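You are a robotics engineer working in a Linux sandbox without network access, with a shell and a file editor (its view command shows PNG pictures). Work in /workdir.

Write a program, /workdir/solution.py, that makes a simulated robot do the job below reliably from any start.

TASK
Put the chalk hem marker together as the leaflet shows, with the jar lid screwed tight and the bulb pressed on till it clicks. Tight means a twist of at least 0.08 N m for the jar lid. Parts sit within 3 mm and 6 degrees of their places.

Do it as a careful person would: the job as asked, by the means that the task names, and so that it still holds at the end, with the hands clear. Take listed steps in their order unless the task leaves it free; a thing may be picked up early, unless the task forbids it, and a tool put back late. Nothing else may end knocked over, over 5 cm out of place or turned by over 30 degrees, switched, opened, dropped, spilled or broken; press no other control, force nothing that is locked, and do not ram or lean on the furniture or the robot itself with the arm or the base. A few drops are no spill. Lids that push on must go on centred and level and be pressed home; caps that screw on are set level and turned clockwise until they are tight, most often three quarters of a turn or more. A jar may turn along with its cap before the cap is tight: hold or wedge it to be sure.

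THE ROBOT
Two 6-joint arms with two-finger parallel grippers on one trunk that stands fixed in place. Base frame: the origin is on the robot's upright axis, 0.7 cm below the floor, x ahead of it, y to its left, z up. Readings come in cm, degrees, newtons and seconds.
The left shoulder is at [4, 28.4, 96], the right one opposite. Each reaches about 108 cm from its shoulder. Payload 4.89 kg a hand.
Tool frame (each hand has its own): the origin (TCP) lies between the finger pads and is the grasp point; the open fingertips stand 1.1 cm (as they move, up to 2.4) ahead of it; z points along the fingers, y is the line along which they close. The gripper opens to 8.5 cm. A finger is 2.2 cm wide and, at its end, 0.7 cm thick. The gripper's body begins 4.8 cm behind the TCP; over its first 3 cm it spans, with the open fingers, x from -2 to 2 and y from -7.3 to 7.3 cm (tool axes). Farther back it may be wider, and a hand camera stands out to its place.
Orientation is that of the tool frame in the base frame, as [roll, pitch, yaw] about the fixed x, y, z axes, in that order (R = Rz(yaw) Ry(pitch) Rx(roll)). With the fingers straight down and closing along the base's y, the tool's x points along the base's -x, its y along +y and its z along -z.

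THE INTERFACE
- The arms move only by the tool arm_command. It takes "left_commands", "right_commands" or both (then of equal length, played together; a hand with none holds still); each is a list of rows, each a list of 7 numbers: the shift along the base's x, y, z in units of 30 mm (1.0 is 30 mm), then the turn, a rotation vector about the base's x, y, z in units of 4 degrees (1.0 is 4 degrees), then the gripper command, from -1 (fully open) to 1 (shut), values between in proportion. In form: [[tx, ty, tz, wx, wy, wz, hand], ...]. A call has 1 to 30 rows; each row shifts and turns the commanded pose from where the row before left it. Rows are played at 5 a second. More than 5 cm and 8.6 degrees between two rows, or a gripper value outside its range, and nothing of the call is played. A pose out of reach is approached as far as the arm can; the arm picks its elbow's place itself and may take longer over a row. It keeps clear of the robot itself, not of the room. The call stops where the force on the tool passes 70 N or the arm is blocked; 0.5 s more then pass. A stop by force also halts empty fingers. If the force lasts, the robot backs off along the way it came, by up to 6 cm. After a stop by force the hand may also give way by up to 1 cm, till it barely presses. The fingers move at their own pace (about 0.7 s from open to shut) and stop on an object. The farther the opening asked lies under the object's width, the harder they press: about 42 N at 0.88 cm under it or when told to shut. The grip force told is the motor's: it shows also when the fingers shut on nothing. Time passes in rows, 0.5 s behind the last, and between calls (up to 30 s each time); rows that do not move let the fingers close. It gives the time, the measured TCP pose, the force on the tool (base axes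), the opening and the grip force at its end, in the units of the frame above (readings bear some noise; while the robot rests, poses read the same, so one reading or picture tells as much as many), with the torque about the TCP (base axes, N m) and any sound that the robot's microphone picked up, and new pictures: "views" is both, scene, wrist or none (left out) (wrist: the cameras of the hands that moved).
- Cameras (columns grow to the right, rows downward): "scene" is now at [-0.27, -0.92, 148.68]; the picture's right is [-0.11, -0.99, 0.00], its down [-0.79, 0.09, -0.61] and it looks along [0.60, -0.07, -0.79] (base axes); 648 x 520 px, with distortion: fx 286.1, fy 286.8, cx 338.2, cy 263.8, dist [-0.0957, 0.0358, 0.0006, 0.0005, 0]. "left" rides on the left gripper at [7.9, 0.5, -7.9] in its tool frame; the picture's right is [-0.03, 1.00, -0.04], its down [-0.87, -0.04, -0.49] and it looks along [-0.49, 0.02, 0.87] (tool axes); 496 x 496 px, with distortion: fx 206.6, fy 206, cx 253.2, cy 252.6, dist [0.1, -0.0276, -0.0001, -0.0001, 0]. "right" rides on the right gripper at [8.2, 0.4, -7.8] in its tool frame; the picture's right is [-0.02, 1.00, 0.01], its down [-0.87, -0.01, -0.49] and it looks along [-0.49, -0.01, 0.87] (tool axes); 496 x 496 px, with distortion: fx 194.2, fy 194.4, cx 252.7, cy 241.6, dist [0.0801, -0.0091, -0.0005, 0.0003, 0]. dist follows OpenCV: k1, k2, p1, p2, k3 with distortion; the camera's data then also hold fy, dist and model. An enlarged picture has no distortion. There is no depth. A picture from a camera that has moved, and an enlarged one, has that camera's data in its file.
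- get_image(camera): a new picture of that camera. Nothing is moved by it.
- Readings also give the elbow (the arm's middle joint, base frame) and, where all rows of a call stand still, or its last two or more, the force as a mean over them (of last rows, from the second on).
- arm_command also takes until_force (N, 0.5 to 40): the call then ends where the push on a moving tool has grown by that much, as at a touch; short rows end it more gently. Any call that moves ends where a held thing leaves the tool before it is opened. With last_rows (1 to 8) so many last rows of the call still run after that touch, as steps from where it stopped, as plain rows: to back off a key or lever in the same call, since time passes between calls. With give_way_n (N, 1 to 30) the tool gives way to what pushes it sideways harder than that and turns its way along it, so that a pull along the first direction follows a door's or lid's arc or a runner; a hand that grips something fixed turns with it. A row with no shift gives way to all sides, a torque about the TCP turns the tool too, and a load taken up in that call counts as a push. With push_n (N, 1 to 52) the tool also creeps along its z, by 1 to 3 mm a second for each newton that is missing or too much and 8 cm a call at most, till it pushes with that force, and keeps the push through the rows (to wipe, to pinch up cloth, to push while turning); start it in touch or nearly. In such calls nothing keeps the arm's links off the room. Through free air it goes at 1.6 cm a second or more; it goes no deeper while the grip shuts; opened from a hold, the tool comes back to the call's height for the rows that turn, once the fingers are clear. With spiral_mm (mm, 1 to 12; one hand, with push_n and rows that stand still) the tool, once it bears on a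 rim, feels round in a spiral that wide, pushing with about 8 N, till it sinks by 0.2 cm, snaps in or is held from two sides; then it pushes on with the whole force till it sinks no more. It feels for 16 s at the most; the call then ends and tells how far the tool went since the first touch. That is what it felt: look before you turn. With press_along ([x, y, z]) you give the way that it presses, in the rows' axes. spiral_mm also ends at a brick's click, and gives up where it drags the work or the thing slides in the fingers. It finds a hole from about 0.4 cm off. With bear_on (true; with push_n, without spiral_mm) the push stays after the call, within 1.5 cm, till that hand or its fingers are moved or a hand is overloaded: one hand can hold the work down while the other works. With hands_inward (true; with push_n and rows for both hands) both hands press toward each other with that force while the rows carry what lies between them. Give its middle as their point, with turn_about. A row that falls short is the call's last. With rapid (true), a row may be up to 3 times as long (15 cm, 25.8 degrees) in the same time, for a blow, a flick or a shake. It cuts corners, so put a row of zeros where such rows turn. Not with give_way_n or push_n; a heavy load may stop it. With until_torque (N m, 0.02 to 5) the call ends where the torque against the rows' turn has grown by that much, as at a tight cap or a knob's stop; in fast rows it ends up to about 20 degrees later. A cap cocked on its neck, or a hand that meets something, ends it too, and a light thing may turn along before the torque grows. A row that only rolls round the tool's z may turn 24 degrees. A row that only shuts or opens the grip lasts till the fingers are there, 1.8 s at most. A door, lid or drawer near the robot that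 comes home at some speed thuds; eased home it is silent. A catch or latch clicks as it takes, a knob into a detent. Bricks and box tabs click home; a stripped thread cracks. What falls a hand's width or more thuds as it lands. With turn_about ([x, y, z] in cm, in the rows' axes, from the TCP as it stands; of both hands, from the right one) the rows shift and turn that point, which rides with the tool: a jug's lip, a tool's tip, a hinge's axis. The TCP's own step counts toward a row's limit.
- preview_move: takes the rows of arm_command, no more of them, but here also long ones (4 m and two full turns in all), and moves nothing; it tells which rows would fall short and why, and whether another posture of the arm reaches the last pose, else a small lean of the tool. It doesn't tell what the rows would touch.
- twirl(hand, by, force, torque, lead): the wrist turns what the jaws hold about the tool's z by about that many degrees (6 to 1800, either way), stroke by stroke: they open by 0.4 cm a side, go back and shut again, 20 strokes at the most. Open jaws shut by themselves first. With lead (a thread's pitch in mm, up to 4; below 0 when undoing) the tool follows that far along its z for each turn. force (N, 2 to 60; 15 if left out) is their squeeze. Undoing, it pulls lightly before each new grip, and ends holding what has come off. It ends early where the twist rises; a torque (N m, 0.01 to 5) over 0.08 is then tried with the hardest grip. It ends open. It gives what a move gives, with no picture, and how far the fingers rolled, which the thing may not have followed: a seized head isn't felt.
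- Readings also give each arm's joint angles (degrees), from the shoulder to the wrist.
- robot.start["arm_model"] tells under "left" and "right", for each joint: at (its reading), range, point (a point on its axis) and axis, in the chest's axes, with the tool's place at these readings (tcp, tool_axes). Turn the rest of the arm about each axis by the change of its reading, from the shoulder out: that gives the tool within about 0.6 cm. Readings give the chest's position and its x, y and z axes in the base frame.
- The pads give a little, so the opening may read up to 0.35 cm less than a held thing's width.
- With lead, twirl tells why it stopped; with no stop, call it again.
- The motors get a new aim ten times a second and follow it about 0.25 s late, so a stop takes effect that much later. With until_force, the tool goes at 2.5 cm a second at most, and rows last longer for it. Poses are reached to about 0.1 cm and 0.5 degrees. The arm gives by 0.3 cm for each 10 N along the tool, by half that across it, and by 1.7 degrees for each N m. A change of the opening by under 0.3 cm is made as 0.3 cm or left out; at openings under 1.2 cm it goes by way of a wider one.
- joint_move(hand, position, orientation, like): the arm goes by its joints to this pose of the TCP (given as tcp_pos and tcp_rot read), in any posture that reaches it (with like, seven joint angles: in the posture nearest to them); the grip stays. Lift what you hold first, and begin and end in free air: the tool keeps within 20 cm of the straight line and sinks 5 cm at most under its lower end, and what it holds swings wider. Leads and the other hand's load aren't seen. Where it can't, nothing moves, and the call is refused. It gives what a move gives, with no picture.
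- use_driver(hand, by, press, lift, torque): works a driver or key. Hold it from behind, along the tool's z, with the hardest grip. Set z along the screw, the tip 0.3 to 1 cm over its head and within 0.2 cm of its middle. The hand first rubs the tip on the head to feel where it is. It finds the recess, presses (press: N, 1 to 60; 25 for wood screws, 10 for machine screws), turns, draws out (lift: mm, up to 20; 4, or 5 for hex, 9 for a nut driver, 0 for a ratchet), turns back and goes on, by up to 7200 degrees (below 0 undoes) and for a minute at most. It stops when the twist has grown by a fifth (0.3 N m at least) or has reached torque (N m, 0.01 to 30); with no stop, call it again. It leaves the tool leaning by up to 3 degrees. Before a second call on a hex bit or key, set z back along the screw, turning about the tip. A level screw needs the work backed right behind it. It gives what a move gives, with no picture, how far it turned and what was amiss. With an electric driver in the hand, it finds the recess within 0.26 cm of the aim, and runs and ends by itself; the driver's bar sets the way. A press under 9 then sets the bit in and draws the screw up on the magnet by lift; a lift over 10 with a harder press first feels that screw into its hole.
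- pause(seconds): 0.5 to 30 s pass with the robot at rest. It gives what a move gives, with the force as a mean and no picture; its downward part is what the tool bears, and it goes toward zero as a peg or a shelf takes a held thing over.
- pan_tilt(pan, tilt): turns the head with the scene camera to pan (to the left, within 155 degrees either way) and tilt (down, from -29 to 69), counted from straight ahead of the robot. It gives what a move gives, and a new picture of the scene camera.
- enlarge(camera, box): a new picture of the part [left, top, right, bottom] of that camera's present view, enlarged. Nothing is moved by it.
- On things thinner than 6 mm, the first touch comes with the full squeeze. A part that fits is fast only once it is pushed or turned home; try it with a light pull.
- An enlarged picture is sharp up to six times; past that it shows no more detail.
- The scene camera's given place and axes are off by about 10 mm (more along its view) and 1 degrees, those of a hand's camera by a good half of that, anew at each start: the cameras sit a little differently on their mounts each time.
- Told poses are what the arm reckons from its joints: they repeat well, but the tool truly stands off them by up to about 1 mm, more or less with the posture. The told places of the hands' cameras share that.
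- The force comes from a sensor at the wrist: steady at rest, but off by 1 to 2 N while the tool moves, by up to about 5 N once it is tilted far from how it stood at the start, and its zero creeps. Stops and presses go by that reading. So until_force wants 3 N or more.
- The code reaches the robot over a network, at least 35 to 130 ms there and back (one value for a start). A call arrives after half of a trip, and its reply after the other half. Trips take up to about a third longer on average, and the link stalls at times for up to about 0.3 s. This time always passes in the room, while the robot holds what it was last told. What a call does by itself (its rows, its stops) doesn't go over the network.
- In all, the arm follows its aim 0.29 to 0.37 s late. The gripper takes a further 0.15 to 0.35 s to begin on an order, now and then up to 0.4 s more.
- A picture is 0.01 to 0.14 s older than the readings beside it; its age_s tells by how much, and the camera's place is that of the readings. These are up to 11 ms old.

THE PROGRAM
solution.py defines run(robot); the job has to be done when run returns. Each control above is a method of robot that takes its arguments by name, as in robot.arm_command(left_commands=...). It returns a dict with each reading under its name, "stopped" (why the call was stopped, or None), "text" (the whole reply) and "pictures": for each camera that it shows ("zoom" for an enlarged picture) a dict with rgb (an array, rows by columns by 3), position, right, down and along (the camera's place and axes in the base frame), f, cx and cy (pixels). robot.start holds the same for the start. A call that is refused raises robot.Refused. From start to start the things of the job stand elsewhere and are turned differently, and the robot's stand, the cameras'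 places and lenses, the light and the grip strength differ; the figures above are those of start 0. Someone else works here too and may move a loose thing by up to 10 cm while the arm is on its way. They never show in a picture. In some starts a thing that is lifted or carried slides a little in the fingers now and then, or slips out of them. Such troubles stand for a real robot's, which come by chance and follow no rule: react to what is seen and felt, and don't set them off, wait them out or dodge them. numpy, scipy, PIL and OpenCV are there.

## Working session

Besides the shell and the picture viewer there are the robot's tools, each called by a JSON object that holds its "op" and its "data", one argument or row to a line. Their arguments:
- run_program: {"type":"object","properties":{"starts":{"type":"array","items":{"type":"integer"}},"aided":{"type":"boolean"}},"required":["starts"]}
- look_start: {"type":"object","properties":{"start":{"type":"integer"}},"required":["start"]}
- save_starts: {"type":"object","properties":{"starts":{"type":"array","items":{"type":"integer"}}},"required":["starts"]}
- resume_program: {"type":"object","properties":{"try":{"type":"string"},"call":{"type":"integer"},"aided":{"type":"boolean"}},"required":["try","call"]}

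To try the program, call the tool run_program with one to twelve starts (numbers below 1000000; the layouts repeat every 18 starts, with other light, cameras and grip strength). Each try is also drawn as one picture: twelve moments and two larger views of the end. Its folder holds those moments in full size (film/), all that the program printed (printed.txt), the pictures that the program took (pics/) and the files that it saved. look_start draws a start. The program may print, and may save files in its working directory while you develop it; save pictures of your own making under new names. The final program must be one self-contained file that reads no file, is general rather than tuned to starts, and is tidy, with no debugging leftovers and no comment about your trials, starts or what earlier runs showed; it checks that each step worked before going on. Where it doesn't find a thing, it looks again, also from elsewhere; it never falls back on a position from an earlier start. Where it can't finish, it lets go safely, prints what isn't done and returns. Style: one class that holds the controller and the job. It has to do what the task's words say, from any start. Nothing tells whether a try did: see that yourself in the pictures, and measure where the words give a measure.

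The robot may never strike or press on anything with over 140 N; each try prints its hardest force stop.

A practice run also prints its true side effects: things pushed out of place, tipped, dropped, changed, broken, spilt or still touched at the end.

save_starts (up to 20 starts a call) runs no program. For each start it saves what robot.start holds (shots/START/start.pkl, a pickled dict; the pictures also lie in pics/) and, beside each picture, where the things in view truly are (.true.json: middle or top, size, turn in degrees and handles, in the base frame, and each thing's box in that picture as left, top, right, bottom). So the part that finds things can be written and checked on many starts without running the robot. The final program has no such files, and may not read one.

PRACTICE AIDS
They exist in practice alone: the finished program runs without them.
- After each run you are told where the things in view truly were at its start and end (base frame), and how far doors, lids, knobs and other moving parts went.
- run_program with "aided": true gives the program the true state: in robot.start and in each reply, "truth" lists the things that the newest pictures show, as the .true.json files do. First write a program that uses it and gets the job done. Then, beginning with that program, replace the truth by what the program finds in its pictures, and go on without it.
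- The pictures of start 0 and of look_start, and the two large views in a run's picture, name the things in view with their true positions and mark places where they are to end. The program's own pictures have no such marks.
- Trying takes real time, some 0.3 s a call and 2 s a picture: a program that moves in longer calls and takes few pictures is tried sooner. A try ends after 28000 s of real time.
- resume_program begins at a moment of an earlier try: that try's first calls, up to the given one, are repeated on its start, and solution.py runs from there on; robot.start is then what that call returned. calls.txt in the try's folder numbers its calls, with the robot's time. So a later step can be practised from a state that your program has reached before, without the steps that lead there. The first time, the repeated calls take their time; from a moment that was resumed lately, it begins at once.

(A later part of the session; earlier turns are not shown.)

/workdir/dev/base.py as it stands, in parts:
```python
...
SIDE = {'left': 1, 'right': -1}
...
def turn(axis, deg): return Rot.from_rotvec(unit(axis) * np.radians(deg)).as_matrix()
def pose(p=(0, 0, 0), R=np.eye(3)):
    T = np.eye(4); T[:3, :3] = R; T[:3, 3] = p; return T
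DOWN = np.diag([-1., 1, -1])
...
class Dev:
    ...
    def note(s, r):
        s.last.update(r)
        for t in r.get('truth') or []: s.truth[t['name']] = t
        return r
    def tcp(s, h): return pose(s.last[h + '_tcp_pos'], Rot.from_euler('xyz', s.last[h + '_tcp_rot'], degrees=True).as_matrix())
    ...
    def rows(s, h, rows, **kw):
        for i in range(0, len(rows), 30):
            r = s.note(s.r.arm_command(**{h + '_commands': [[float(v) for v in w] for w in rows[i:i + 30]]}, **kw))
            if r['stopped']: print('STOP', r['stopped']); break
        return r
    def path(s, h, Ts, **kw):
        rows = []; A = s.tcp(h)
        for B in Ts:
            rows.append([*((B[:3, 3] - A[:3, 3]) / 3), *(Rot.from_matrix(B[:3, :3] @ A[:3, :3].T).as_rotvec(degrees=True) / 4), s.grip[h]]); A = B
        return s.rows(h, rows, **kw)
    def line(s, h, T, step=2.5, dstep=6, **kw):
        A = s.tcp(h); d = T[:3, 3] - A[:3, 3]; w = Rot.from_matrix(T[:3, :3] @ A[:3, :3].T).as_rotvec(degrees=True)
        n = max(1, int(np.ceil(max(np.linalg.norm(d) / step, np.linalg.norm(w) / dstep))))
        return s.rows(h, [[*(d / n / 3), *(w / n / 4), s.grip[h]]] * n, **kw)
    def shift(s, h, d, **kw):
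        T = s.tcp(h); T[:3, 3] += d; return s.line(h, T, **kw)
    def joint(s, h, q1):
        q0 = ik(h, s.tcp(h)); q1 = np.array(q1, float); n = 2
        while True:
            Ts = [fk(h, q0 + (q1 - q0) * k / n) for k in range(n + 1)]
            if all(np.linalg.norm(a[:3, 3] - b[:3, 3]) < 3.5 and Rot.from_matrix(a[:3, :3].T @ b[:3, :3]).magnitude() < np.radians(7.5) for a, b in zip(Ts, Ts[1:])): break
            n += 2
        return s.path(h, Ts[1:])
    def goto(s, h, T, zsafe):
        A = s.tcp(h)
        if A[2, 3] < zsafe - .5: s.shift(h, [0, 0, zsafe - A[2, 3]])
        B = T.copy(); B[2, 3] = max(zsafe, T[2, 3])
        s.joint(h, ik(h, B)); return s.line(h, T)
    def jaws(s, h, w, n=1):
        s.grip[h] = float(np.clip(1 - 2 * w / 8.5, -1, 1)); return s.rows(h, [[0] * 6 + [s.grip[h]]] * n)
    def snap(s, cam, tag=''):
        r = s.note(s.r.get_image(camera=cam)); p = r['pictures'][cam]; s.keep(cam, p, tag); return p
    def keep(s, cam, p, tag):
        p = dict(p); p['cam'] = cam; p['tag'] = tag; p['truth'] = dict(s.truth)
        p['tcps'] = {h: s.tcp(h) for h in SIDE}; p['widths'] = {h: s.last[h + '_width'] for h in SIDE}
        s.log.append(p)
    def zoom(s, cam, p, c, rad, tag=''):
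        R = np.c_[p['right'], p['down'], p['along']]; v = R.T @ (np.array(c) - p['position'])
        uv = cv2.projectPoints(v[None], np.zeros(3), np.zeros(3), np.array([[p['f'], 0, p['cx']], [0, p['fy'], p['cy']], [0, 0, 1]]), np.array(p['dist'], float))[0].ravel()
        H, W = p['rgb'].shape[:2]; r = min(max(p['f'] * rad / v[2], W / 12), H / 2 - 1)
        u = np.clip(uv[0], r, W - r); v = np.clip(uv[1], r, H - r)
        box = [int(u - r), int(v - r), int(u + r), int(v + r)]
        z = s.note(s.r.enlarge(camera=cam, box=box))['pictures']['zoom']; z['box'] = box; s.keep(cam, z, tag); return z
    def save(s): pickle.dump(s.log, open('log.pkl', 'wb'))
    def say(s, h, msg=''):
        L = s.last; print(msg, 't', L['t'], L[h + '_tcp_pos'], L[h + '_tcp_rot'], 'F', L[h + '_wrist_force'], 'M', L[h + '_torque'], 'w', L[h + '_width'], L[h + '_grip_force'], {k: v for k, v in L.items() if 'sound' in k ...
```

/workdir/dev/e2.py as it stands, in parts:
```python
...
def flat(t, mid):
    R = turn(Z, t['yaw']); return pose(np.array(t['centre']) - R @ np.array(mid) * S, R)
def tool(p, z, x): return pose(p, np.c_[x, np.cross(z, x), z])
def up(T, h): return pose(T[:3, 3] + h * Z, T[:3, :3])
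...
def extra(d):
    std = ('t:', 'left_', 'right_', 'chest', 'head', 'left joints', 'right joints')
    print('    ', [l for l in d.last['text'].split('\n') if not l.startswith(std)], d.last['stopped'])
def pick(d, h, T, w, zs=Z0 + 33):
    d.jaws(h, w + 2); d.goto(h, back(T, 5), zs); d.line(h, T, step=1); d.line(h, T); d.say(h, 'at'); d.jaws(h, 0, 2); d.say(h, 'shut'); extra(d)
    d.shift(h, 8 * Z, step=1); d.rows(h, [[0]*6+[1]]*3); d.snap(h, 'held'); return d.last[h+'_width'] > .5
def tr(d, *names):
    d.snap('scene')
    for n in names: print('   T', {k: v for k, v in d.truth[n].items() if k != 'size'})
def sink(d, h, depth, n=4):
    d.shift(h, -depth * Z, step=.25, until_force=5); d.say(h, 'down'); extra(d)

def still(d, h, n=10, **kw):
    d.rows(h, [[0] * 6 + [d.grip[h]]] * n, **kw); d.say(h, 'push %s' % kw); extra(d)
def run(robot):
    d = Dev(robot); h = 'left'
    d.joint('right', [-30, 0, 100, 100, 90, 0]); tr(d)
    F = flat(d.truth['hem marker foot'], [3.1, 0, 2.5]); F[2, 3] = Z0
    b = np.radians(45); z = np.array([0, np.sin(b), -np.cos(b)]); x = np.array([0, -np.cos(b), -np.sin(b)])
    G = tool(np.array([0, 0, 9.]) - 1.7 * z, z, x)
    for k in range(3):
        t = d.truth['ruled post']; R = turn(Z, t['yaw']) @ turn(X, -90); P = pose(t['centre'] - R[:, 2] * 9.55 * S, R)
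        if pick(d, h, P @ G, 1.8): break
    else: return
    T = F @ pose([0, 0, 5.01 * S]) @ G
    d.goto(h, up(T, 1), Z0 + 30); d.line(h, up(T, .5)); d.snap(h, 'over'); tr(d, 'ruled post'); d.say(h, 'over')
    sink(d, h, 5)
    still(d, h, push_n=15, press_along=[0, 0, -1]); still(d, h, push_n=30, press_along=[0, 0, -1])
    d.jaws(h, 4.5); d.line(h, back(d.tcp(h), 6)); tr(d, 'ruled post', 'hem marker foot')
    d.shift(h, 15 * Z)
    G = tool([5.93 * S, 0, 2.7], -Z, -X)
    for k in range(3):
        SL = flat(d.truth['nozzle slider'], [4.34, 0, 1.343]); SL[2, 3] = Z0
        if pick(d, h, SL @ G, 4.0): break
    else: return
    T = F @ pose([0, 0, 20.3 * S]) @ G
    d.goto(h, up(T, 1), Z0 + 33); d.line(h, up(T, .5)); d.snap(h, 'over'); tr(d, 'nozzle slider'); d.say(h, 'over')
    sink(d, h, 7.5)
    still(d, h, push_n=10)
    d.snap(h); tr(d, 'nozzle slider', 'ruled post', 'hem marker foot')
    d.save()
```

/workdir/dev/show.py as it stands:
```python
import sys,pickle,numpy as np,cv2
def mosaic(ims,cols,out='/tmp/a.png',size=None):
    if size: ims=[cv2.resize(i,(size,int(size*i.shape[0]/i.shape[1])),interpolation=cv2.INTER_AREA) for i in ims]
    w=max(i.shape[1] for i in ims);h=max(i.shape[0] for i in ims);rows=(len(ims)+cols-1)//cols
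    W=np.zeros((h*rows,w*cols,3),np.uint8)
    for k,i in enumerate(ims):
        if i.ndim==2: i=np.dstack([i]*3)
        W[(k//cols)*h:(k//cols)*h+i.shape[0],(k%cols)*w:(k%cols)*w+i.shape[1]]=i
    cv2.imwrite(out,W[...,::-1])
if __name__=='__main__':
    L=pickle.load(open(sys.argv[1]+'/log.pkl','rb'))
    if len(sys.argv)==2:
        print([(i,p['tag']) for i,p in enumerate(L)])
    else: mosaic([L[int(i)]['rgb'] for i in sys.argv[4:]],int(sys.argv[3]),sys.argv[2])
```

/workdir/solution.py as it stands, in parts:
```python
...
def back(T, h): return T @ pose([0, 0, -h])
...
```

```bash
cd /workdir && head -12 runs/006_start1/printed.txt | cut -c1-170; tail -3 runs/006_start19/calls.txt | cut -c1-200; python3 - <<'EOF'
s=open('dev/e2.py').read()
s=s[:s.index('def run')].replace("], d.last['stopped'])","])")
open('dev/e2lib.py','w').write(s)
s+='''
def run(robot):
    d = Dev(robot); h = 'left'; d.note(robot.pause(seconds=.5))
    d.jaws(h, 6); d.shift(h, 8 * Z); tr(d, 'nozzle slider', 'ruled post')
    SL = flat(d.truth['nozzle slider'], [4.34, 0, 1.343])
    G = tool([0, 0, 4.3], -Z, -X)
    J = flat(d.truth['chalk jar'], [0, 0, 2.4]) @ pose(R=turn(Z, -90)); J[2, 3] = Z0
    pick(d, h, J @ G, 3.3)
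    C = SL @ pose([5.935 * S, 0, 0])
    T = up(C, 2.1 * S) @ G
    d.goto(h, up(T, 1), Z0 + 33); d.line(h, up(T, .5)); d.snap(h, 'over'); tr(d, 'chalk jar'); d.say(h, 'over')
    sink(d, h, 2.5); still(d, h, push_n=8); tr(d, 'chalk jar', 'nozzle slider', 'ruled post')
    d.jaws(h, 5.3); d.shift(h, 8 * Z); tr(d, 'chalk jar', 'nozzle slider')
    G = tool([0, 0, 2.65], -Z, -X)
    pick(d, h, pose([*d.truth['jar lid']['centre'][:2], Z0], C[:3, :3]) @ G, 3.3)
    J = pose(np.array(d.truth['chalk jar']['centre']) + 2.4 * S * Z, C[:3, :3])
    T = J @ G
    d.goto(h, up(T, 1), Z0 + 33); d.line(h, up(T, .5)); d.snap(h, 'over'); tr(d, 'jar lid'); d.say(h, 'over')
    sink(d, h, 2); still(d, h, push_n=5); tr(d, 'jar lid', 'chalk jar')
    for k in range(3):
        d.note(robot.twirl(hand=h, by=360, force=20, torque=.12, lead=3)); d.say(h, 'twirl'); extra(d); print({k: v for k, v in d.last.items() if not k.startswith(('left_', 'right_', 'pict', 'truth', 'text', 'arm_'))})
        tr(d, 'jar lid', 'chalk jar', 'hem marker foot'); d.snap(h)
    d.save()
'''
open('dev/e3.py','w').write(s)
EOF
cat dev/base.py dev/e3.py > solution.py
```

```text
at t 14.6 [40.94, 33.15, 77.15] [-179.9, -45.3, -146.0] F [-1.0, -1.0, -0.4] M [0.11, -0.08, -0.05] w 3.8 0.1 {}
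shut t 16.4 [40.95, 33.16, 77.15] [-179.9, -45.3, -146.0] F [-0.9, -0.8, -0.4] M [0.1, -0.06, -0.06] w 1.76 42.5 {}
     [] None
   T {'name': 'ruled post', 'centre': [57.7, 20.9, 89.1], 'yaw': -157.0, 'tilt': 0, 'foot_top_z': [79.3, 98.8]}
over t 29.7 [57.28, 21.97, 89.61] [179.9, 44.7, 112.9] F [-1.1, -1.3, 0.4] M [0.21, -0.08, 0.2] w 1.76 42.6 {}
STOP stopped in row 20 (left hand): the force on the tool changed by as much as was asked; the commanded pose now lies on the row's line, as far along as the tool got
down t 34.3 [57.29, 21.95, 85.29] [179.8, 44.7, 112.9] F [-0.8, -1.4, 0.8] M [0.18, -0.03, 0.15] w 1.76 42.8 {}
     ["stopped in row 20 (left hand): the force on the tool changed by as much as was asked; the commanded pose now lies on the row's line, as far along as the tool got"]
push {'push_n': 15, 'press_along': [0, 0, -1]} t 37.0 [57.28, 21.99, 85.29] [179.9, 45.0, 112.9] F [-2.5, -1.5, 14.5] M [0.1, 0.07, 0.15] w 1.76 43.0 {}
     [] None
push {'push_n': 30, 'press_along': [0, 0, -1]} t 39.6 [57.27, 22.03, 85.27] [179.7, 45.6, 112.7] F [-4.3, -2.8, 30.6] M [-0.13, 0.06, 0.12] w 1.76 43.0 {}
     [] None
43 78.3 s arm_command
44 78.4 s get_image
45 78.4 s get_image
```

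{"op": "resume_program", "data": {
  "try": "006_start19",
  "call": 45,
  "aided": true
}}

```text
start 19: the program ran to its end; ended at 227 s after 54 calls; force stops 0; side effects: the hand isn't clear of hem jar; picture: runs/007_start19/film.png
truly, at the start (base frame, cm): hem marker foot middle [54.8, 19.6, 76.4], turned -157.0 degrees; ruled post middle [40.5, 32.8, 76.0], turned -56.0 degrees; nozzle slider middle [69.2, 10.5, 75.2], turned 171.0 degrees; chalk jar middle [62.1, 2.9, 76.3], turned -100.0 degrees; jar lid middle [77.7, 0.4, 75.0], turned -146.0 degrees; puffer bulb middle [39.3, 13.2, 75.7], turned 19.0 degrees; post rest middle [43.0, 31.9, 74.6], turned -46.0 degrees; black crepe swatch middle [76.1, -13.9, 75.5], turned -69.0 degrees; leaflet middle [78.1, 38.1, 87.5], turned -43.0 degrees; grey wool swatch middle [80.8, -21.1, 75.5], turned -69.0 degrees; card rest middle [86.3, -14.6, 74.6], turned -69.0 degrees; green satin swatch middle [89.2, -9.0, 75.5], turned -69.0 degrees; red satin swatch middle [93.9, -16.1, 75.5], turned -69.0 degrees
truly, at the end (base frame, cm): hem marker foot middle [55.4, 19.2, 76.4], turned -164.0 degrees; ruled post middle [58.4, 20.0, 84.8], turned -164.0 degrees; nozzle slider middle [54.1, 18.8, 89.4], turned -165.0 degrees; chalk jar middle [52.4, 18.3, 90.8], turned -75.0 degrees; jar lid middle [52.3, 18.3, 93.5], turned -96.0 degrees; puffer bulb middle [39.3, 13.2, 75.7], turned 19.0 degrees; post rest middle [42.9, 31.9, 74.6], turned -46.0 degrees; leaflet middle [78.1, 38.1, 87.5], turned -43.0 degrees
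 as the tool got", 'fingers rolled': 360.0, 'strokes': 3}
   T {'name': 'jar lid', 'centre': [51.8, 18.4, 93.8], 'yaw': -145.0, 'tilt': 2, 'foot_top_z': [92.5, 95.1]}
   T {'name': 'chalk jar', 'centre': [51.9, 18.4, 90.8], 'yaw': -67.0, 'tilt': 2, 'foot_top_z': [88.3, 93.3]}
   T {'name': 'hem marker foot', 'centre': [54.8, 19.6, 76.4], 'yaw': -157.0, 'tilt': 0, 'foot_top_z': [73.8, 78.9]}
twirl t 213.0 [52.05, 18.49, 95.57] [179.9, 0.6, 135.0] F [-0.1, -0.7, 0.3] M [0.09, -0.02, 0.0] w 4.97 0.1 {}
     ['fingers rolled: 283.0', 'strokes: 4', 'stopped: the twist at the wrist rose to the torque asked for']
{'stopped': 'the twist at the wrist rose to the torque asked for', 't': 213.0, 'chest position': [0.01, 0.01, 96.01], 'chest axes': [[1.0, 0.0, 0.0], [0.0, 1.0, 0.0], [0.0, 0.0, 1.0]], 'head pan, tilt': [12.9, 52.7], 'taken': '', "left joints allow a turn about the tool's z of": [30.0, -320.0], 'stopped in row 6 (left hand)': "the force on the tool changed by as much as was asked; the commanded pose now lies on the row's line, as far along as the tool got", 'fingers rolled': 283.0, 'strokes': 4}
   T {'name': 'jar lid', 'centre': [52.1, 18.4, 93.5], 'yaw': -90.0, 'tilt': 2, 'foot_top_z': [92.2, 94.8]}
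   T {'name': 'chalk jar', 'centre': [52.2, 18.4, 90.8], 'yaw': -72.0, 'tilt': 2, 'foot_top_z': [88.3, 93.3]}
   T {'name': 'hem marker foot', 'centre': [55.2, 19.4, 76.4], 'yaw': -161.0, 'tilt': 0, 'foot_top_z': [73.8, 78.9]}
twirl t 226.7 [52.06, 18.53, 95.61] [179.6, 0.5, 125.8] F [0.2, 0.0, 0.4] M [0.0, 0.03, -0.01] w 4.83 0.1 {}
     ['fingers rolled: 1.0', 'strokes: 2', 'stopped: the twist at the wrist rose to the torque asked for']
{'stopped': 'the twist at the wrist rose to the torque asked for', 't': 226.7, 'chest position': [0.01, 0.01, 96.01], 'chest axes': [[1.0, 0.0, 0.0], [0.0, 1.0, 0.0], [0.0, 0.0, 1.0]], 'head pan, tilt': [12.9, 52.7], 'taken': '', "left joints allow a turn about the tool's z of": [30.0, -320.0], 'stopped in row 6 (left hand)': "the force on the tool changed by as much as was asked; the commanded pose now lies on the row's line, as far along as the tool got", 'fingers rolled': 1.0, 'strokes': 2}
   T {'name': 'jar lid', 'centre': [52.3, 18.3, 93.5], 'yaw': -96.0, 'tilt': 2, 'foot_top_z': [92.2, 94.8]}
   T {'name': 'chalk jar', 'centre': [52.4, 18.3, 90.8], 'yaw': -75.0, 'tilt': 2, 'foot_top_z': [88.3, 93.3]}
   T {'name': 'hem marker foot', 'centre': [55.4, 19.2, 76.4], 'yaw': -164.0, 'tilt': 0, 'foot_top_z': [73.8, 78.9]}
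```

```bash
cd /workdir && grep -v "^{'stopped" runs/007_start19/printed.txt | grep -v '^STOP' | grep -v '\[\]' | cut -c1-150 | head -32; python3 dev/show.py runs/007_start19; python3 dev/show.py runs/006_start19; diff <(head -14 runs/005_start1/calls.txt) <(head -14 runs/006_start1/calls.txt) | head -5
python3 - <<'EOF'
import sys; sys.path.insert(0,'dev')
from show import *
A=pickle.load(open('runs/006_start19/log.pkl','rb'));B=pickle.load(open('runs/007_start19/log.pkl','rb'))
ims=[p['rgb'] for p in A+B if p['cam']=='left' and p['tag']!='held']
mosaic(ims[:5]+ims[-1:],3)
EOF
```

```text
   T {'name': 'nozzle slider', 'centre': [53.5, 19.0, 89.4], 'yaw': -157.0, 'tilt': 2, 'foot_top_z': [87.9, 91.0]}
   T {'name': 'ruled post', 'centre': [57.6, 20.8, 84.8], 'yaw': -157.0, 'tilt': 1, 'foot_top_z': [75.0, 94.5]}
at t 93.1 [62.1, 2.9, 78.09] [-179.6, -0.3, -10.0] F [-0.1, -0.2, 0.0] M [0.02, -0.01, 0.0] w 5.32 0.0 {}
shut t 94.9 [62.1, 2.89, 78.09] [-179.6, -0.3, -10.0] F [0.0, -0.4, 0.3] M [0.03, -0.01, 0.0] w 3.27 43.5 {}
   T {'name': 'chalk jar', 'centre': [52.1, 18.3, 93.1], 'yaw': -67.0, 'tilt': 1, 'foot_top_z': [90.6, 95.6]}
over t 106.0 [52.08, 18.33, 94.95] [179.8, -0.1, 23.0] F [-0.3, -0.1, 0.2] M [-0.01, -0.06, -0.02] w 3.27 43.9 {}
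down t 108.8 [52.05, 18.32, 92.67] [179.9, -0.3, 23.0] F [-1.4, -0.3, 4.4] M [0.16, -0.04, 0.05] w 3.27 43.3 {}
push {'push_n': 8} t 111.5 [52.05, 18.31, 92.63] [179.9, -0.4, 23.1] F [-2.7, -0.1, 7.3] M [0.23, -0.08, 0.1] w 3.27 43.1 {}
   T {'name': 'chalk jar', 'centre': [52.1, 18.3, 90.8], 'yaw': -67.0, 'tilt': 0, 'foot_top_z': [88.4, 93.3]}
   T {'name': 'nozzle slider', 'centre': [53.5, 19.0, 89.3], 'yaw': -157.0, 'tilt': 3, 'foot_top_z': [87.7, 91.0]}
   T {'name': 'ruled post', 'centre': [57.6, 20.8, 84.8], 'yaw': -157.0, 'tilt': 1, 'foot_top_z': [75.0, 94.5]}
   T {'name': 'chalk jar', 'centre': [52.0, 18.3, 90.8], 'yaw': -67.0, 'tilt': 2, 'foot_top_z': [88.3, 93.3]}
   T {'name': 'nozzle slider', 'centre': [53.5, 19.0, 89.4], 'yaw': -157.0, 'tilt': 2, 'foot_top_z': [87.9, 91.0]}
at t 126.7 [77.73, 0.41, 76.52] [179.9, 0.3, 23.1] F [0.1, -0.3, 0.6] M [0.05, 0.0, 0.01] w 5.37 0.0 {}
shut t 128.4 [77.73, 0.4, 76.53] [179.9, 0.3, 22.9] F [0.3, -0.3, 0.8] M [0.06, 0.02, 0.0] w 3.27 44.1 {}
   T {'name': 'jar lid', 'centre': [52.1, 18.3, 94.9], 'yaw': -145.0, 'tilt': 1, 'foot_top_z': [93.7, 96.1]}
over t 140.4 [52.09, 18.36, 96.4] [179.6, -0.2, 23.4] F [-0.1, -0.3, 0.4] M [0.06, -0.03, 0.01] w 3.27 43.7 {}
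down t 142.2 [52.02, 18.34, 95.54] [179.7, -0.2, 23.4] F [-0.1, -0.3, 2.2] M [0.06, 0.05, 0.01] w 3.27 43.9 {}
     ["stopped in row 6 (left hand): the force on the tool changed by as much as was asked; the commanded pose now lies on the row's line, as far alon
push {'push_n': 5} t 145.0 [52.0, 18.31, 95.5] [179.6, -0.3, 23.4] F [-0.7, -0.3, 5.0] M [0.08, 0.0, 0.01] w 3.27 43.2 {}
   T {'name': 'jar lid', 'centre': [52.0, 18.3, 94.0], 'yaw': -145.0, 'tilt': 0, 'foot_top_z': [92.8, 95.2]}
   T {'name': 'chalk jar', 'centre': [52.0, 18.3, 90.8], 'yaw': -67.0, 'tilt': 0, 'foot_top_z': [88.3, 93.2]}
twirl t 174.6 [52.1, 18.42, 95.48] [-180.0, -0.2, 23.4] F [-0.3, -0.4, 0.3] M [0.05, -0.02, -0.02] w 4.89 0.0 {}
     ['fingers rolled: 360.0', 'strokes: 3']
   T {'name': 'jar lid', 'centre': [51.8, 18.4, 93.8], 'yaw': -145.0, 'tilt': 2, 'foot_top_z': [92.5, 95.1]}
   T {'name': 'chalk jar', 'centre': [51.9, 18.4, 90.8], 'yaw': -67.0, 'tilt': 2, 'foot_top_z': [88.3, 93.3]}
   T {'name': 'hem marker foot', 'centre': [54.8, 19.6, 76.4], 'yaw': -157.0, 'tilt': 0, 'foot_top_z': [73.8, 78.9]}
twirl t 213.0 [52.05, 18.49, 95.57] [179.9, 0.6, 135.0] F [-0.1, -0.7, 0.3] M [0.09, -0.02, 0.0] w 4.97 0.1 {}
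     ['fingers rolled: 283.0', 'strokes: 4', 'stopped: the twist at the wrist rose to the torque asked for']
   T {'name': 'jar lid', 'centre': [52.1, 18.4, 93.5], 'yaw': -90.0, 'tilt': 2, 'foot_top_z': [92.2, 94.8]}
   T {'name': 'chalk jar', 'centre': [52.2, 18.4, 90.8], 'yaw': -72.0, 'tilt': 2, 'foot_top_z': [88.3, 93.3]}
   T {'name': 'hem marker foot', 'centre': [55.2, 19.4, 76.4], 'yaw': -161.0, 'tilt': 0, 'foot_top_z': [73.8, 78.9]}
[(0, ''), (1, 'held'), (2, 'over'), (3, ''), (4, ''), (5, ''), (6, 'held'), (7, 'over'), (8, ''), (9, ''), (10, ''), (11, ''), (12, ''), (13, ''), (14, ''), (15, '')]
[(0, ''), (1, 'held'), (2, 'over'), (3, ''), (4, ''), (5, 'held'), (6, 'over'), (7, ''), (8, ''), (9, '')]
2,14c2,14
< 2 5.6 s arm_command
< 3 6.6 s arm_command
< 4 8.9 s arm_command
< 5 11.8 s arm_command
```

View /tmp/a.png

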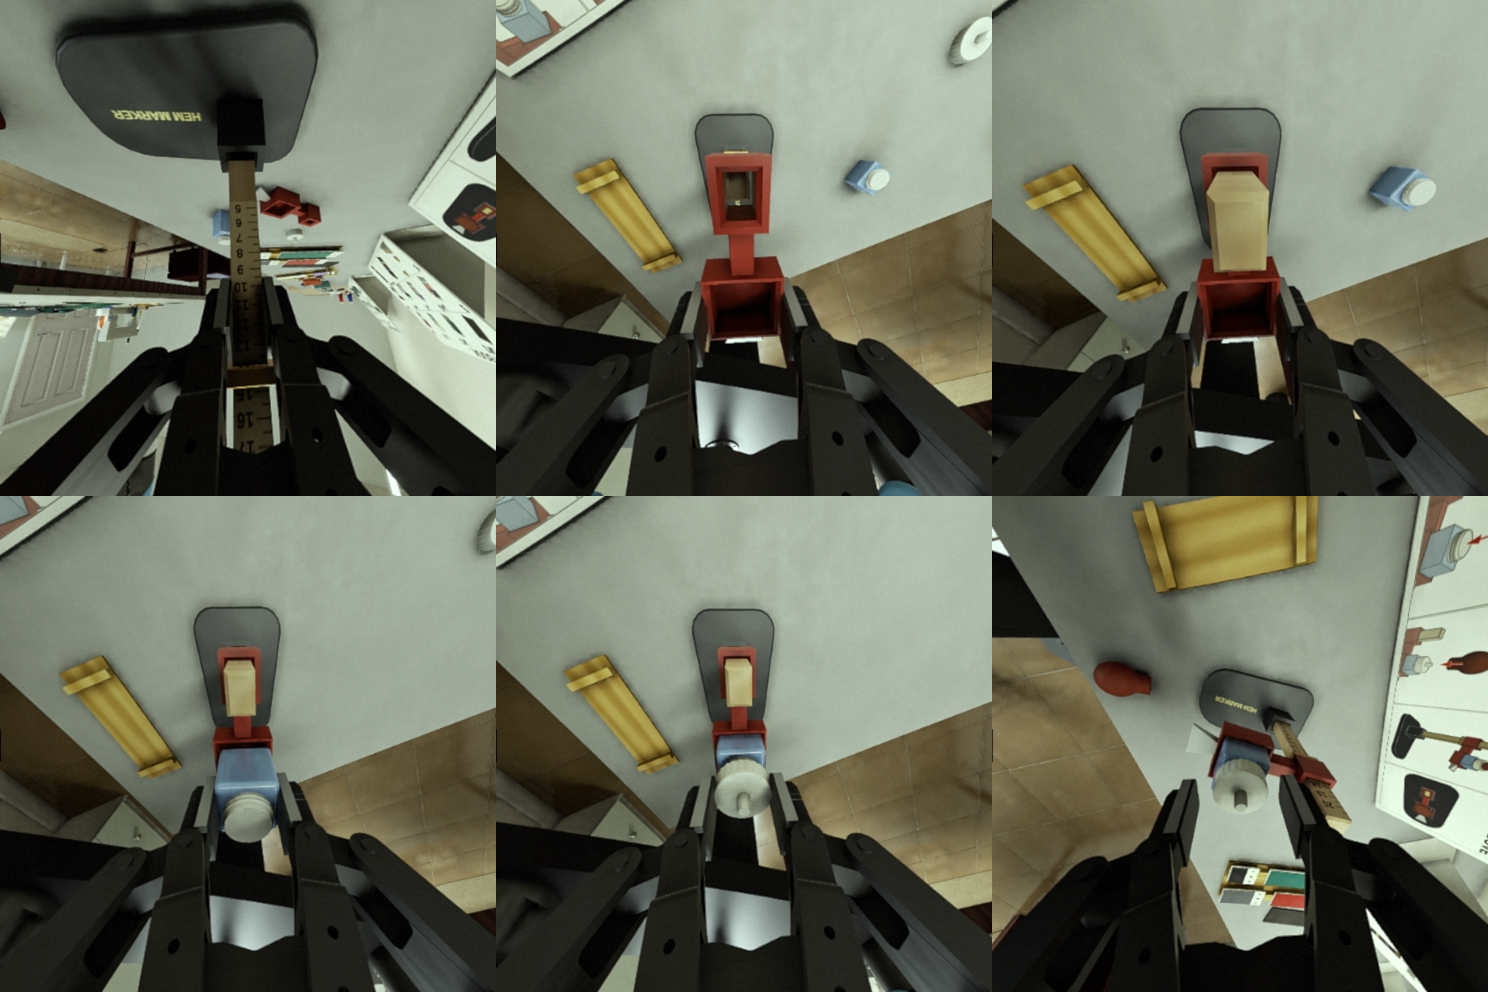

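```bash
cd /workdir && grep -n twirl runs/007_start19/calls.txt; cat > dev/e4.py <<'EOF'
def run(robot):
    d = Dev(robot); h = 'left'; d.note(robot.pause(seconds=.5)); d.grip[h] = 1 - 2 * 4.9 / 8.5
    print([d.note(robot.pause(seconds=1))[h + '_torque'] for k in range(6)])
    d.note(robot.twirl(hand=h, by=240, force=20, torque=.05, lead=3)); d.say(h, 'twirl'); extra(d)
    d.jaws(h, 0, 2)
    def yaws():
        d.snap('scene'); return [d.truth[n]['yaw'] for n in ('jar lid', 'chalk jar', 'hem marker foot')]
    print(yaws())
    for k in range(16):
        r = d.rows(h, [[0, 0, 0, 0, 0, -.5, 1]] * 2); a = r[h + '_torque'][2]; f = r[h + '_wrist_force']
        r = d.note(robot.pause(seconds=1)); print(k, r[h + '_tcp_rot'][2], a, r[h + '_torque'][2], f, yaws() if k % 2 else '')
    for k in range(5):
        r = d.rows(h, [[0, 0, 0, 0, 0, 0, 1]] * 5 + [[0, 0, 0, 0, 0, -.25, 1]] * 3, push_n=10); a = r[h + '_torque'][2]; f = r[h + '_wrist_force']; extra(d)
        print(k, r[h + '_tcp_rot'][2], a, f, yaws())
        if abs(a) > .25: break
    d.jaws(h, 5.5); d.shift(h, 10 * Z); tr(d, 'jar lid', 'hem marker foot')
    R = turn(Z, 19) @ turn(Y, -75.7); B = pose(d.truth['puffer bulb']['centre'] - R[:, 2] * 2.87 * S, R) @ pose(R=turn(Z, 90))
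    b = np.radians(45); z = np.array([0, np.sin(b), -np.cos(b)]); x = np.array([0, -np.cos(b), -np.sin(b)])
    G = tool(np.array([0, 0, 3.44 * S]) - 1.0 * z, z, x)
    pick(d, h, B @ G, 4.1); tr(d, 'puffer bulb')
    L = pose(np.array(d.truth['jar lid']['centre']) + 1.19 * S * Z, turn(Z, -150))
    T = L @ G
    d.goto(h, up(T, 1), Z0 + 36); d.line(h, up(T, .5)); p = d.snap(h, 'over'); d.zoom(h, p, L[:3, 3] + 2 * Z, 5, 'bulb'); tr(d, 'puffer bulb', 'jar lid'); d.say(h, 'over')
    sink(d, h, 2)
    for f in (5, 10, 20, 30):
        still(d, h, push_n=f, press_along=[0, 0, -1]); tr(d, 'puffer bulb', 'jar lid')
    d.jaws(h, 6.5); d.line(h, back(d.tcp(h), 6)); tr(d, 'puffer bulb', 'jar lid', 'hem marker foot'); p = d.snap(h); d.zoom(h, p, L[:3, 3] + 1 * Z, 5, 'bulb')
    d.save()
EOF
cat dev/base.py dev/e2lib.py dev/e4.py > solution.py
```

```text
91:91 174.6 s twirl
94:94 213.0 s twirl
97:97 226.7 s twirl
```

{"op": "resume_program", "data": {
  "try": "007_start19",
  "call": 92,
  "aided": true
}}

```text
start 19: the program ran to its end; ended at 314 s after 91 calls; force stops 0; side effects: none; picture: runs/008_start19/film.png
truly, at the start (base frame, cm): hem marker foot middle [54.8, 19.6, 76.4], turned -157.0 degrees; ruled post middle [40.5, 32.8, 76.0], turned -56.0 degrees; nozzle slider middle [69.2, 10.5, 75.2], turned 171.0 degrees; chalk jar middle [62.1, 2.9, 76.3], turned -100.0 degrees; jar lid middle [77.7, 0.4, 75.0], turned -146.0 degrees; puffer bulb middle [39.3, 13.2, 75.7], turned 19.0 degrees; post rest middle [43.0, 31.9, 74.6], turned -46.0 degrees; black crepe swatch middle [76.1, -13.9, 75.5], turned -69.0 degrees; leaflet middle [78.1, 38.1, 87.5], turned -43.0 degrees; grey wool swatch middle [80.8, -21.1, 75.5], turned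 -69.0 degrees; card rest middle [86.3, -14.6, 74.6], turned -69.0 degrees; green satin swatch middle [89.2, -9.0, 75.5], turned -69.0 degrees; red satin swatch middle [93.9, -16.1, 75.5], turned -69.0 degrees
truly, at the end (base frame, cm): hem marker foot middle [54.8, 19.6, 76.4], turned -157.0 degrees; ruled post middle [57.6, 20.9, 84.8], turned -157.0 degrees; nozzle slider middle [53.4, 19.2, 89.4], turned -157.0 degrees; chalk jar middle [51.9, 18.5, 90.8], turned -67.0 degrees; jar lid middle [51.8, 18.5, 93.5], turned -88.0 degrees; puffer bulb middle [51.7, 18.5, 96.6], turned 120.0 degrees; post rest middle [42.9, 31.9, 74.6], turned -46.0 degrees; leaflet middle [78.1, 38.1, 87.5], turned -43.0 degrees
'yaw': -90.0, 'tilt': 2, 'foot_top_z': [92.2, 94.8]}
over t 296.0 [51.39, 19.11, 99.4] [-179.8, 45.0, 120.4] F [1.0, -0.7, -1.1] M [0.01, 0.08, -0.08] w 3.97 43.4 {}
STOP stopped in row 8 (left hand): the force on the tool changed by as much as was asked; the commanded pose now lies on the row's line, as far along as the tool got
down t 298.5 [51.39, 19.12, 98.01] [179.9, 45.2, 120.1] F [1.1, -1.0, 0.5] M [0.01, 0.07, -0.09] w 3.97 43.7 {}
     ["stopped in row 8 (left hand): the force on the tool changed by as much as was asked; the commanded pose now lies on the row's line, as far along as the tool got"]
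push {'push_n': 5, 'press_along': [0, 0, -1]} t 301.2 [51.44, 19.14, 97.89] [179.6, 45.4, 119.9] F [0.6, -1.2, 6.0] M [-0.01, 0.04, -0.09] w 3.97 43.8 {}
     []
   T {'name': 'puffer bulb', 'centre': [51.8, 18.5, 96.6], 'yaw': 120.0, 'tilt': 1, 'foot_top_z': [93.6, 99.5]}
   T {'name': 'jar lid', 'centre': [51.8, 18.5, 93.4], 'yaw': -89.0, 'tilt': 1, 'foot_top_z': [92.1, 94.6]}
push {'push_n': 10, 'press_along': [0, 0, -1]} t 304.0 [51.4, 19.11, 97.83] [179.5, 45.5, 119.8] F [-0.1, -1.2, 9.4] M [-0.05, -0.02, -0.08] w 3.97 43.9 {}
     []
   T {'name': 'puffer bulb', 'centre': [51.8, 18.5, 96.5], 'yaw': 120.0, 'tilt': 1, 'foot_top_z': [93.5, 99.5]}
   T {'name': 'jar lid', 'centre': [51.8, 18.4, 93.3], 'yaw': -88.0, 'tilt': 1, 'foot_top_z': [92.1, 94.6]}
push {'push_n': 20, 'press_along': [0, 0, -1]} t 306.8 [51.26, 19.01, 97.65] [179.7, 45.8, 119.8] F [-3.6, -2.6, 19.3] M [-0.18, 0.06, -0.14] w 3.97 43.5 {}
     []
   T {'name': 'puffer bulb', 'centre': [51.6, 18.4, 96.4], 'yaw': 120.0, 'tilt': 1, 'foot_top_z': [93.4, 99.3]}
   T {'name': 'jar lid', 'centre': [51.7, 18.4, 93.2], 'yaw': -88.0, 'tilt': 4, 'foot_top_z': [91.8, 94.5]}
push {'push_n': 30, 'press_along': [0, 0, -1]} t 309.6 [51.3, 19.11, 97.56] [179.0, 46.0, 119.2] F [-4.7, -2.7, 30.5] M [-0.12, -0.04, -0.14] w 3.97 43.9 {}
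     ['heard: snap']
   T {'name': 'puffer bulb', 'centre': [51.7, 18.5, 96.2], 'yaw': 120.0, 'tilt': 1, 'foot_top_z': [93.3, 99.2]}
   T {'name': 'jar lid', 'centre': [51.7, 18.5, 93.2], 'yaw': -88.0, 'tilt': 2, 'foot_top_z': [91.9, 94.4]}
   T {'name': 'puffer bulb', 'centre': [51.7, 18.5, 96.6], 'yaw': 120.0, 'tilt': 2, 'foot_top_z': [93.6, 99.6]}
   T {'name': 'jar lid', 'centre': [51.8, 18.5, 93.5], 'yaw': -88.0, 'tilt': 2, 'foot_top_z': [92.2, 94.8]}
   T {'name': 'hem marker foot', 'centre': [54.8, 19.6, 76.4], 'yaw': -157.0, 'tilt': 0, 'foot_top_z': [73.8, 78.9]}
```

```bash
cd /workdir && head -42 runs/008_start19/printed.txt | cut -c1-150 | grep -v '^ *\[\]'; python3 - <<'EOF'
import sys; sys.path.insert(0,'dev')
from show import *
A=pickle.load(open('runs/008_start19/log.pkl','rb'))
mosaic([p['rgb'] for p in A if p['tag'] in('bulb','over')],3)
EOF
```

```text
[[0.04, -0.04, -0.01], [0.03, -0.03, 0.0], [0.03, 0.01, -0.01], [0.0, -0.02, -0.01], [0.03, -0.03, -0.01], [0.01, -0.02, -0.01]]
twirl t 213.7 [52.04, 18.44, 95.39] [-179.7, 0.5, 143.3] F [0.0, -0.1, 0.1] M [0.03, -0.03, 0.0] w 4.89 0.0 {}
     ['fingers rolled: 240.0', 'strokes: 3']
[-22.0, -67.0, -157.0]
0 139.4 0.02 0.01 [-0.3, -0.6, 0.5] 
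1 135.6 0.02 0.02 [0.0, -0.2, 0.4] [-30.0, -69.0, -157.0]
2 131.6 0.02 0.03 [-0.3, -0.5, 0.6] 
3 127.2 0.01 0.02 [-0.1, -0.3, 0.4] [-38.0, -70.0, -157.0]
4 123.3 0.02 0.03 [-0.2, -0.2, 0.4] 
5 119.3 0.03 0.03 [-0.4, -0.1, 0.1] [-46.0, -70.0, -157.0]
6 115.4 0.02 0.03 [-0.2, 0.0, 0.3] 
7 111.5 0.01 0.01 [-0.3, -0.3, 0.7] [-54.0, -69.0, -157.0]
8 107.3 0.01 0.02 [0.0, -0.3, 0.1] 
9 103.4 0.03 0.02 [0.0, -0.3, 0.8] [-62.0, -70.0, -157.0]
10 99.4 0.05 0.05 [-0.1, 0.4, 0.4] 
11 95.6 0.04 0.04 [-0.2, 0.4, 0.2] [-70.0, -70.0, -157.0]
12 91.5 0.09 0.07 [-0.3, 1.0, 0.2] 
13 87.8 0.1 0.09 [-0.4, 0.4, 0.2] [-78.0, -71.0, -157.0]
14 83.4 0.12 0.11 [-0.8, 0.8, 0.5] 
15 79.4 0.15 0.14 [-0.6, 1.3, 0.0] [-86.0, -71.0, -157.0]
0 76.6 0.16 [-4.5, -0.2, 10.2] [-89.0, -71.0, -157.0]
1 73.6 0.18 [-4.2, -0.1, 10.5] [-92.0, -71.0, -157.0]
2 71.1 0.5 [-5.7, 1.3, 11.0] [-94.0, -73.0, -157.0]
   T {'name': 'jar lid', 'centre': [51.8, 18.5, 93.5], 'yaw': -90.0, 'tilt': 2, 'foot_top_z': [92.2, 94.8]}
   T {'name': 'hem marker foot', 'centre': [54.8, 19.6, 76.4], 'yaw': -157.0, 'tilt': 0, 'foot_top_z': [73.8, 78.9]}
at t 280.6 [38.28, 12.86, 76.67] [-179.9, -30.8, 18.9] F [-1.5, 0.6, 1.1] M [-0.1, -0.14, -0.07] w 6.08 0.0 {}
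shut t 282.4 [38.22, 12.83, 76.79] [-179.9, -30.7, 18.9] F [-2.2, 0.2, 4.9] M [-0.08, -0.01, -0.03] w 2.97 44.1 {}
   T {'name': 'puffer bulb', 'centre': [39.4, 13.2, 83.6], 'yaw': 20.0, 'tilt': 76, 'foot_top_z': [80.9, 86.3]}
   T {'name': 'puffer bulb', 'centre': [51.7, 18.5, 98.1], 'yaw': 121.0, 'tilt': 0, 'foot_top_z': [95.1, 101.0]}
   T {'name': 'jar lid', 'centre': [51.8, 18.5, 93.5], 'yaw': -90.0, 'tilt': 2, 'foot_top_z': [92.2, 94.8]}
over t 296.0 [51.39, 19.11, 99.4] [-179.8, 45.0, 120.4] F [1.0, -0.7, -1.1] M [0.01, 0.08, -0.08] w 3.97 43.4 {}
STOP stopped in row 8 (left hand): the force on the tool changed by as much as was asked; the commanded pose now lies on the row's line, as far along 
down t 298.5 [51.39, 19.12, 98.01] [179.9, 45.2, 120.1] F [1.1, -1.0, 0.5] M [0.01, 0.07, -0.09] w 3.97 43.7 {}
     ["stopped in row 8 (left hand): the force on the tool changed by as much as was asked; the commanded pose now lies on the row's line, as far alon
push {'push_n': 5, 'press_along': [0, 0, -1]} t 301.2 [51.44, 19.14, 97.89] [179.6, 45.4, 119.9] F [0.6, -1.2, 6.0] M [-0.01, 0.04, -0.09] w 3.97 43.8
   T {'name': 'puffer bulb', 'centre': [51.8, 18.5, 96.6], 'yaw': 120.0, 'tilt': 1, 'foot_top_z': [93.6, 99.5]}
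   T {'name': 'jar lid', 'centre': [51.8, 18.5, 93.4], 'yaw': -89.0, 'tilt': 1, 'foot_top_z': [92.1, 94.6]}
```

View /tmp/a.png

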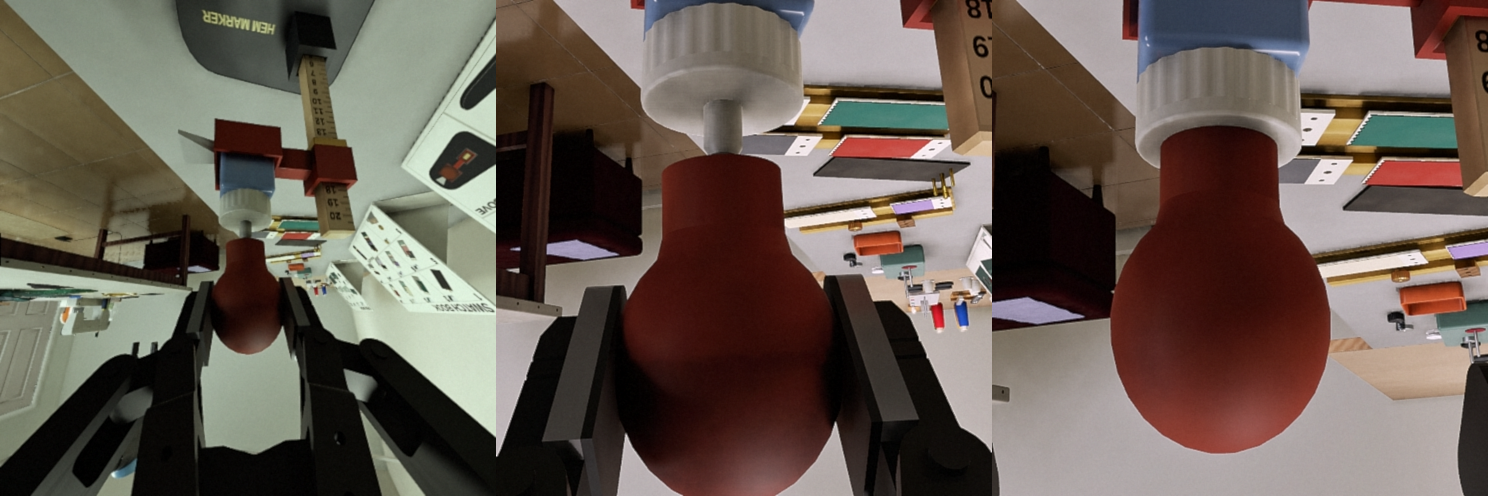

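```bash
cd /workdir && cat > dev/e5.py <<'EOF'
PARK = [0, -15, 70, 55, 90, 0]
def run(robot):
    d = Dev(robot); P = robot.start['pictures']
    for h in SIDE: d.zoom(h, P[h], d.tcp(h)[:3, 3], 7, 'fingers')
    for h in SIDE: d.joint(h, PARK)
    p = d.snap('scene', 'over')
    for u, v in ((324, 250), (230, 270), (420, 250)):
        box = [u - 130, v - 104, u + 130, v + 104]
        z = d.note(robot.enlarge(camera='scene', box=box))['pictures']['zoom']; z['box'] = box; d.keep('scene', z, 'tile')
    for n, r in (('hem marker foot', 12), ('ruled post', 14), ('nozzle slider', 9), ('chalk jar', 6), ('jar lid', 6), ('puffer bulb', 6)):
        if n in d.truth: d.zoom('scene', p, d.truth[n]['centre'], r, n)
    c = np.array(d.truth['hem marker foot']['centre']); h = 'left' if c[1] > 0 else 'right'
    for yaw, obl in [(0, 15), (-80, 20), (80, 20)]:
        R = turn(Z, yaw) @ DOWN; camp = c + R[:, 0] * 19 * np.tan(np.radians(obl)) + 19 * Z
        d.goto(h, pose(camp - R @ [8, 0, -7.8], R), c[2] + 11); d.rows(h, [[0] * 6 + [-1]] * 2)
        p = d.snap(h, 'full'); d.zoom(h, p, c, 10, 'hem marker foot')
    d.zoom(h, p, d.tcp(h)[:3, 3], 7, 'fingers')
    d.jaws(h, 3.3, 3); d.zoom(h, p, d.tcp(h)[:3, 3], 7, 'fingers3')
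    d.save()
EOF
cat dev/base.py dev/e5.py > solution.py
```

```text
(no output)
```

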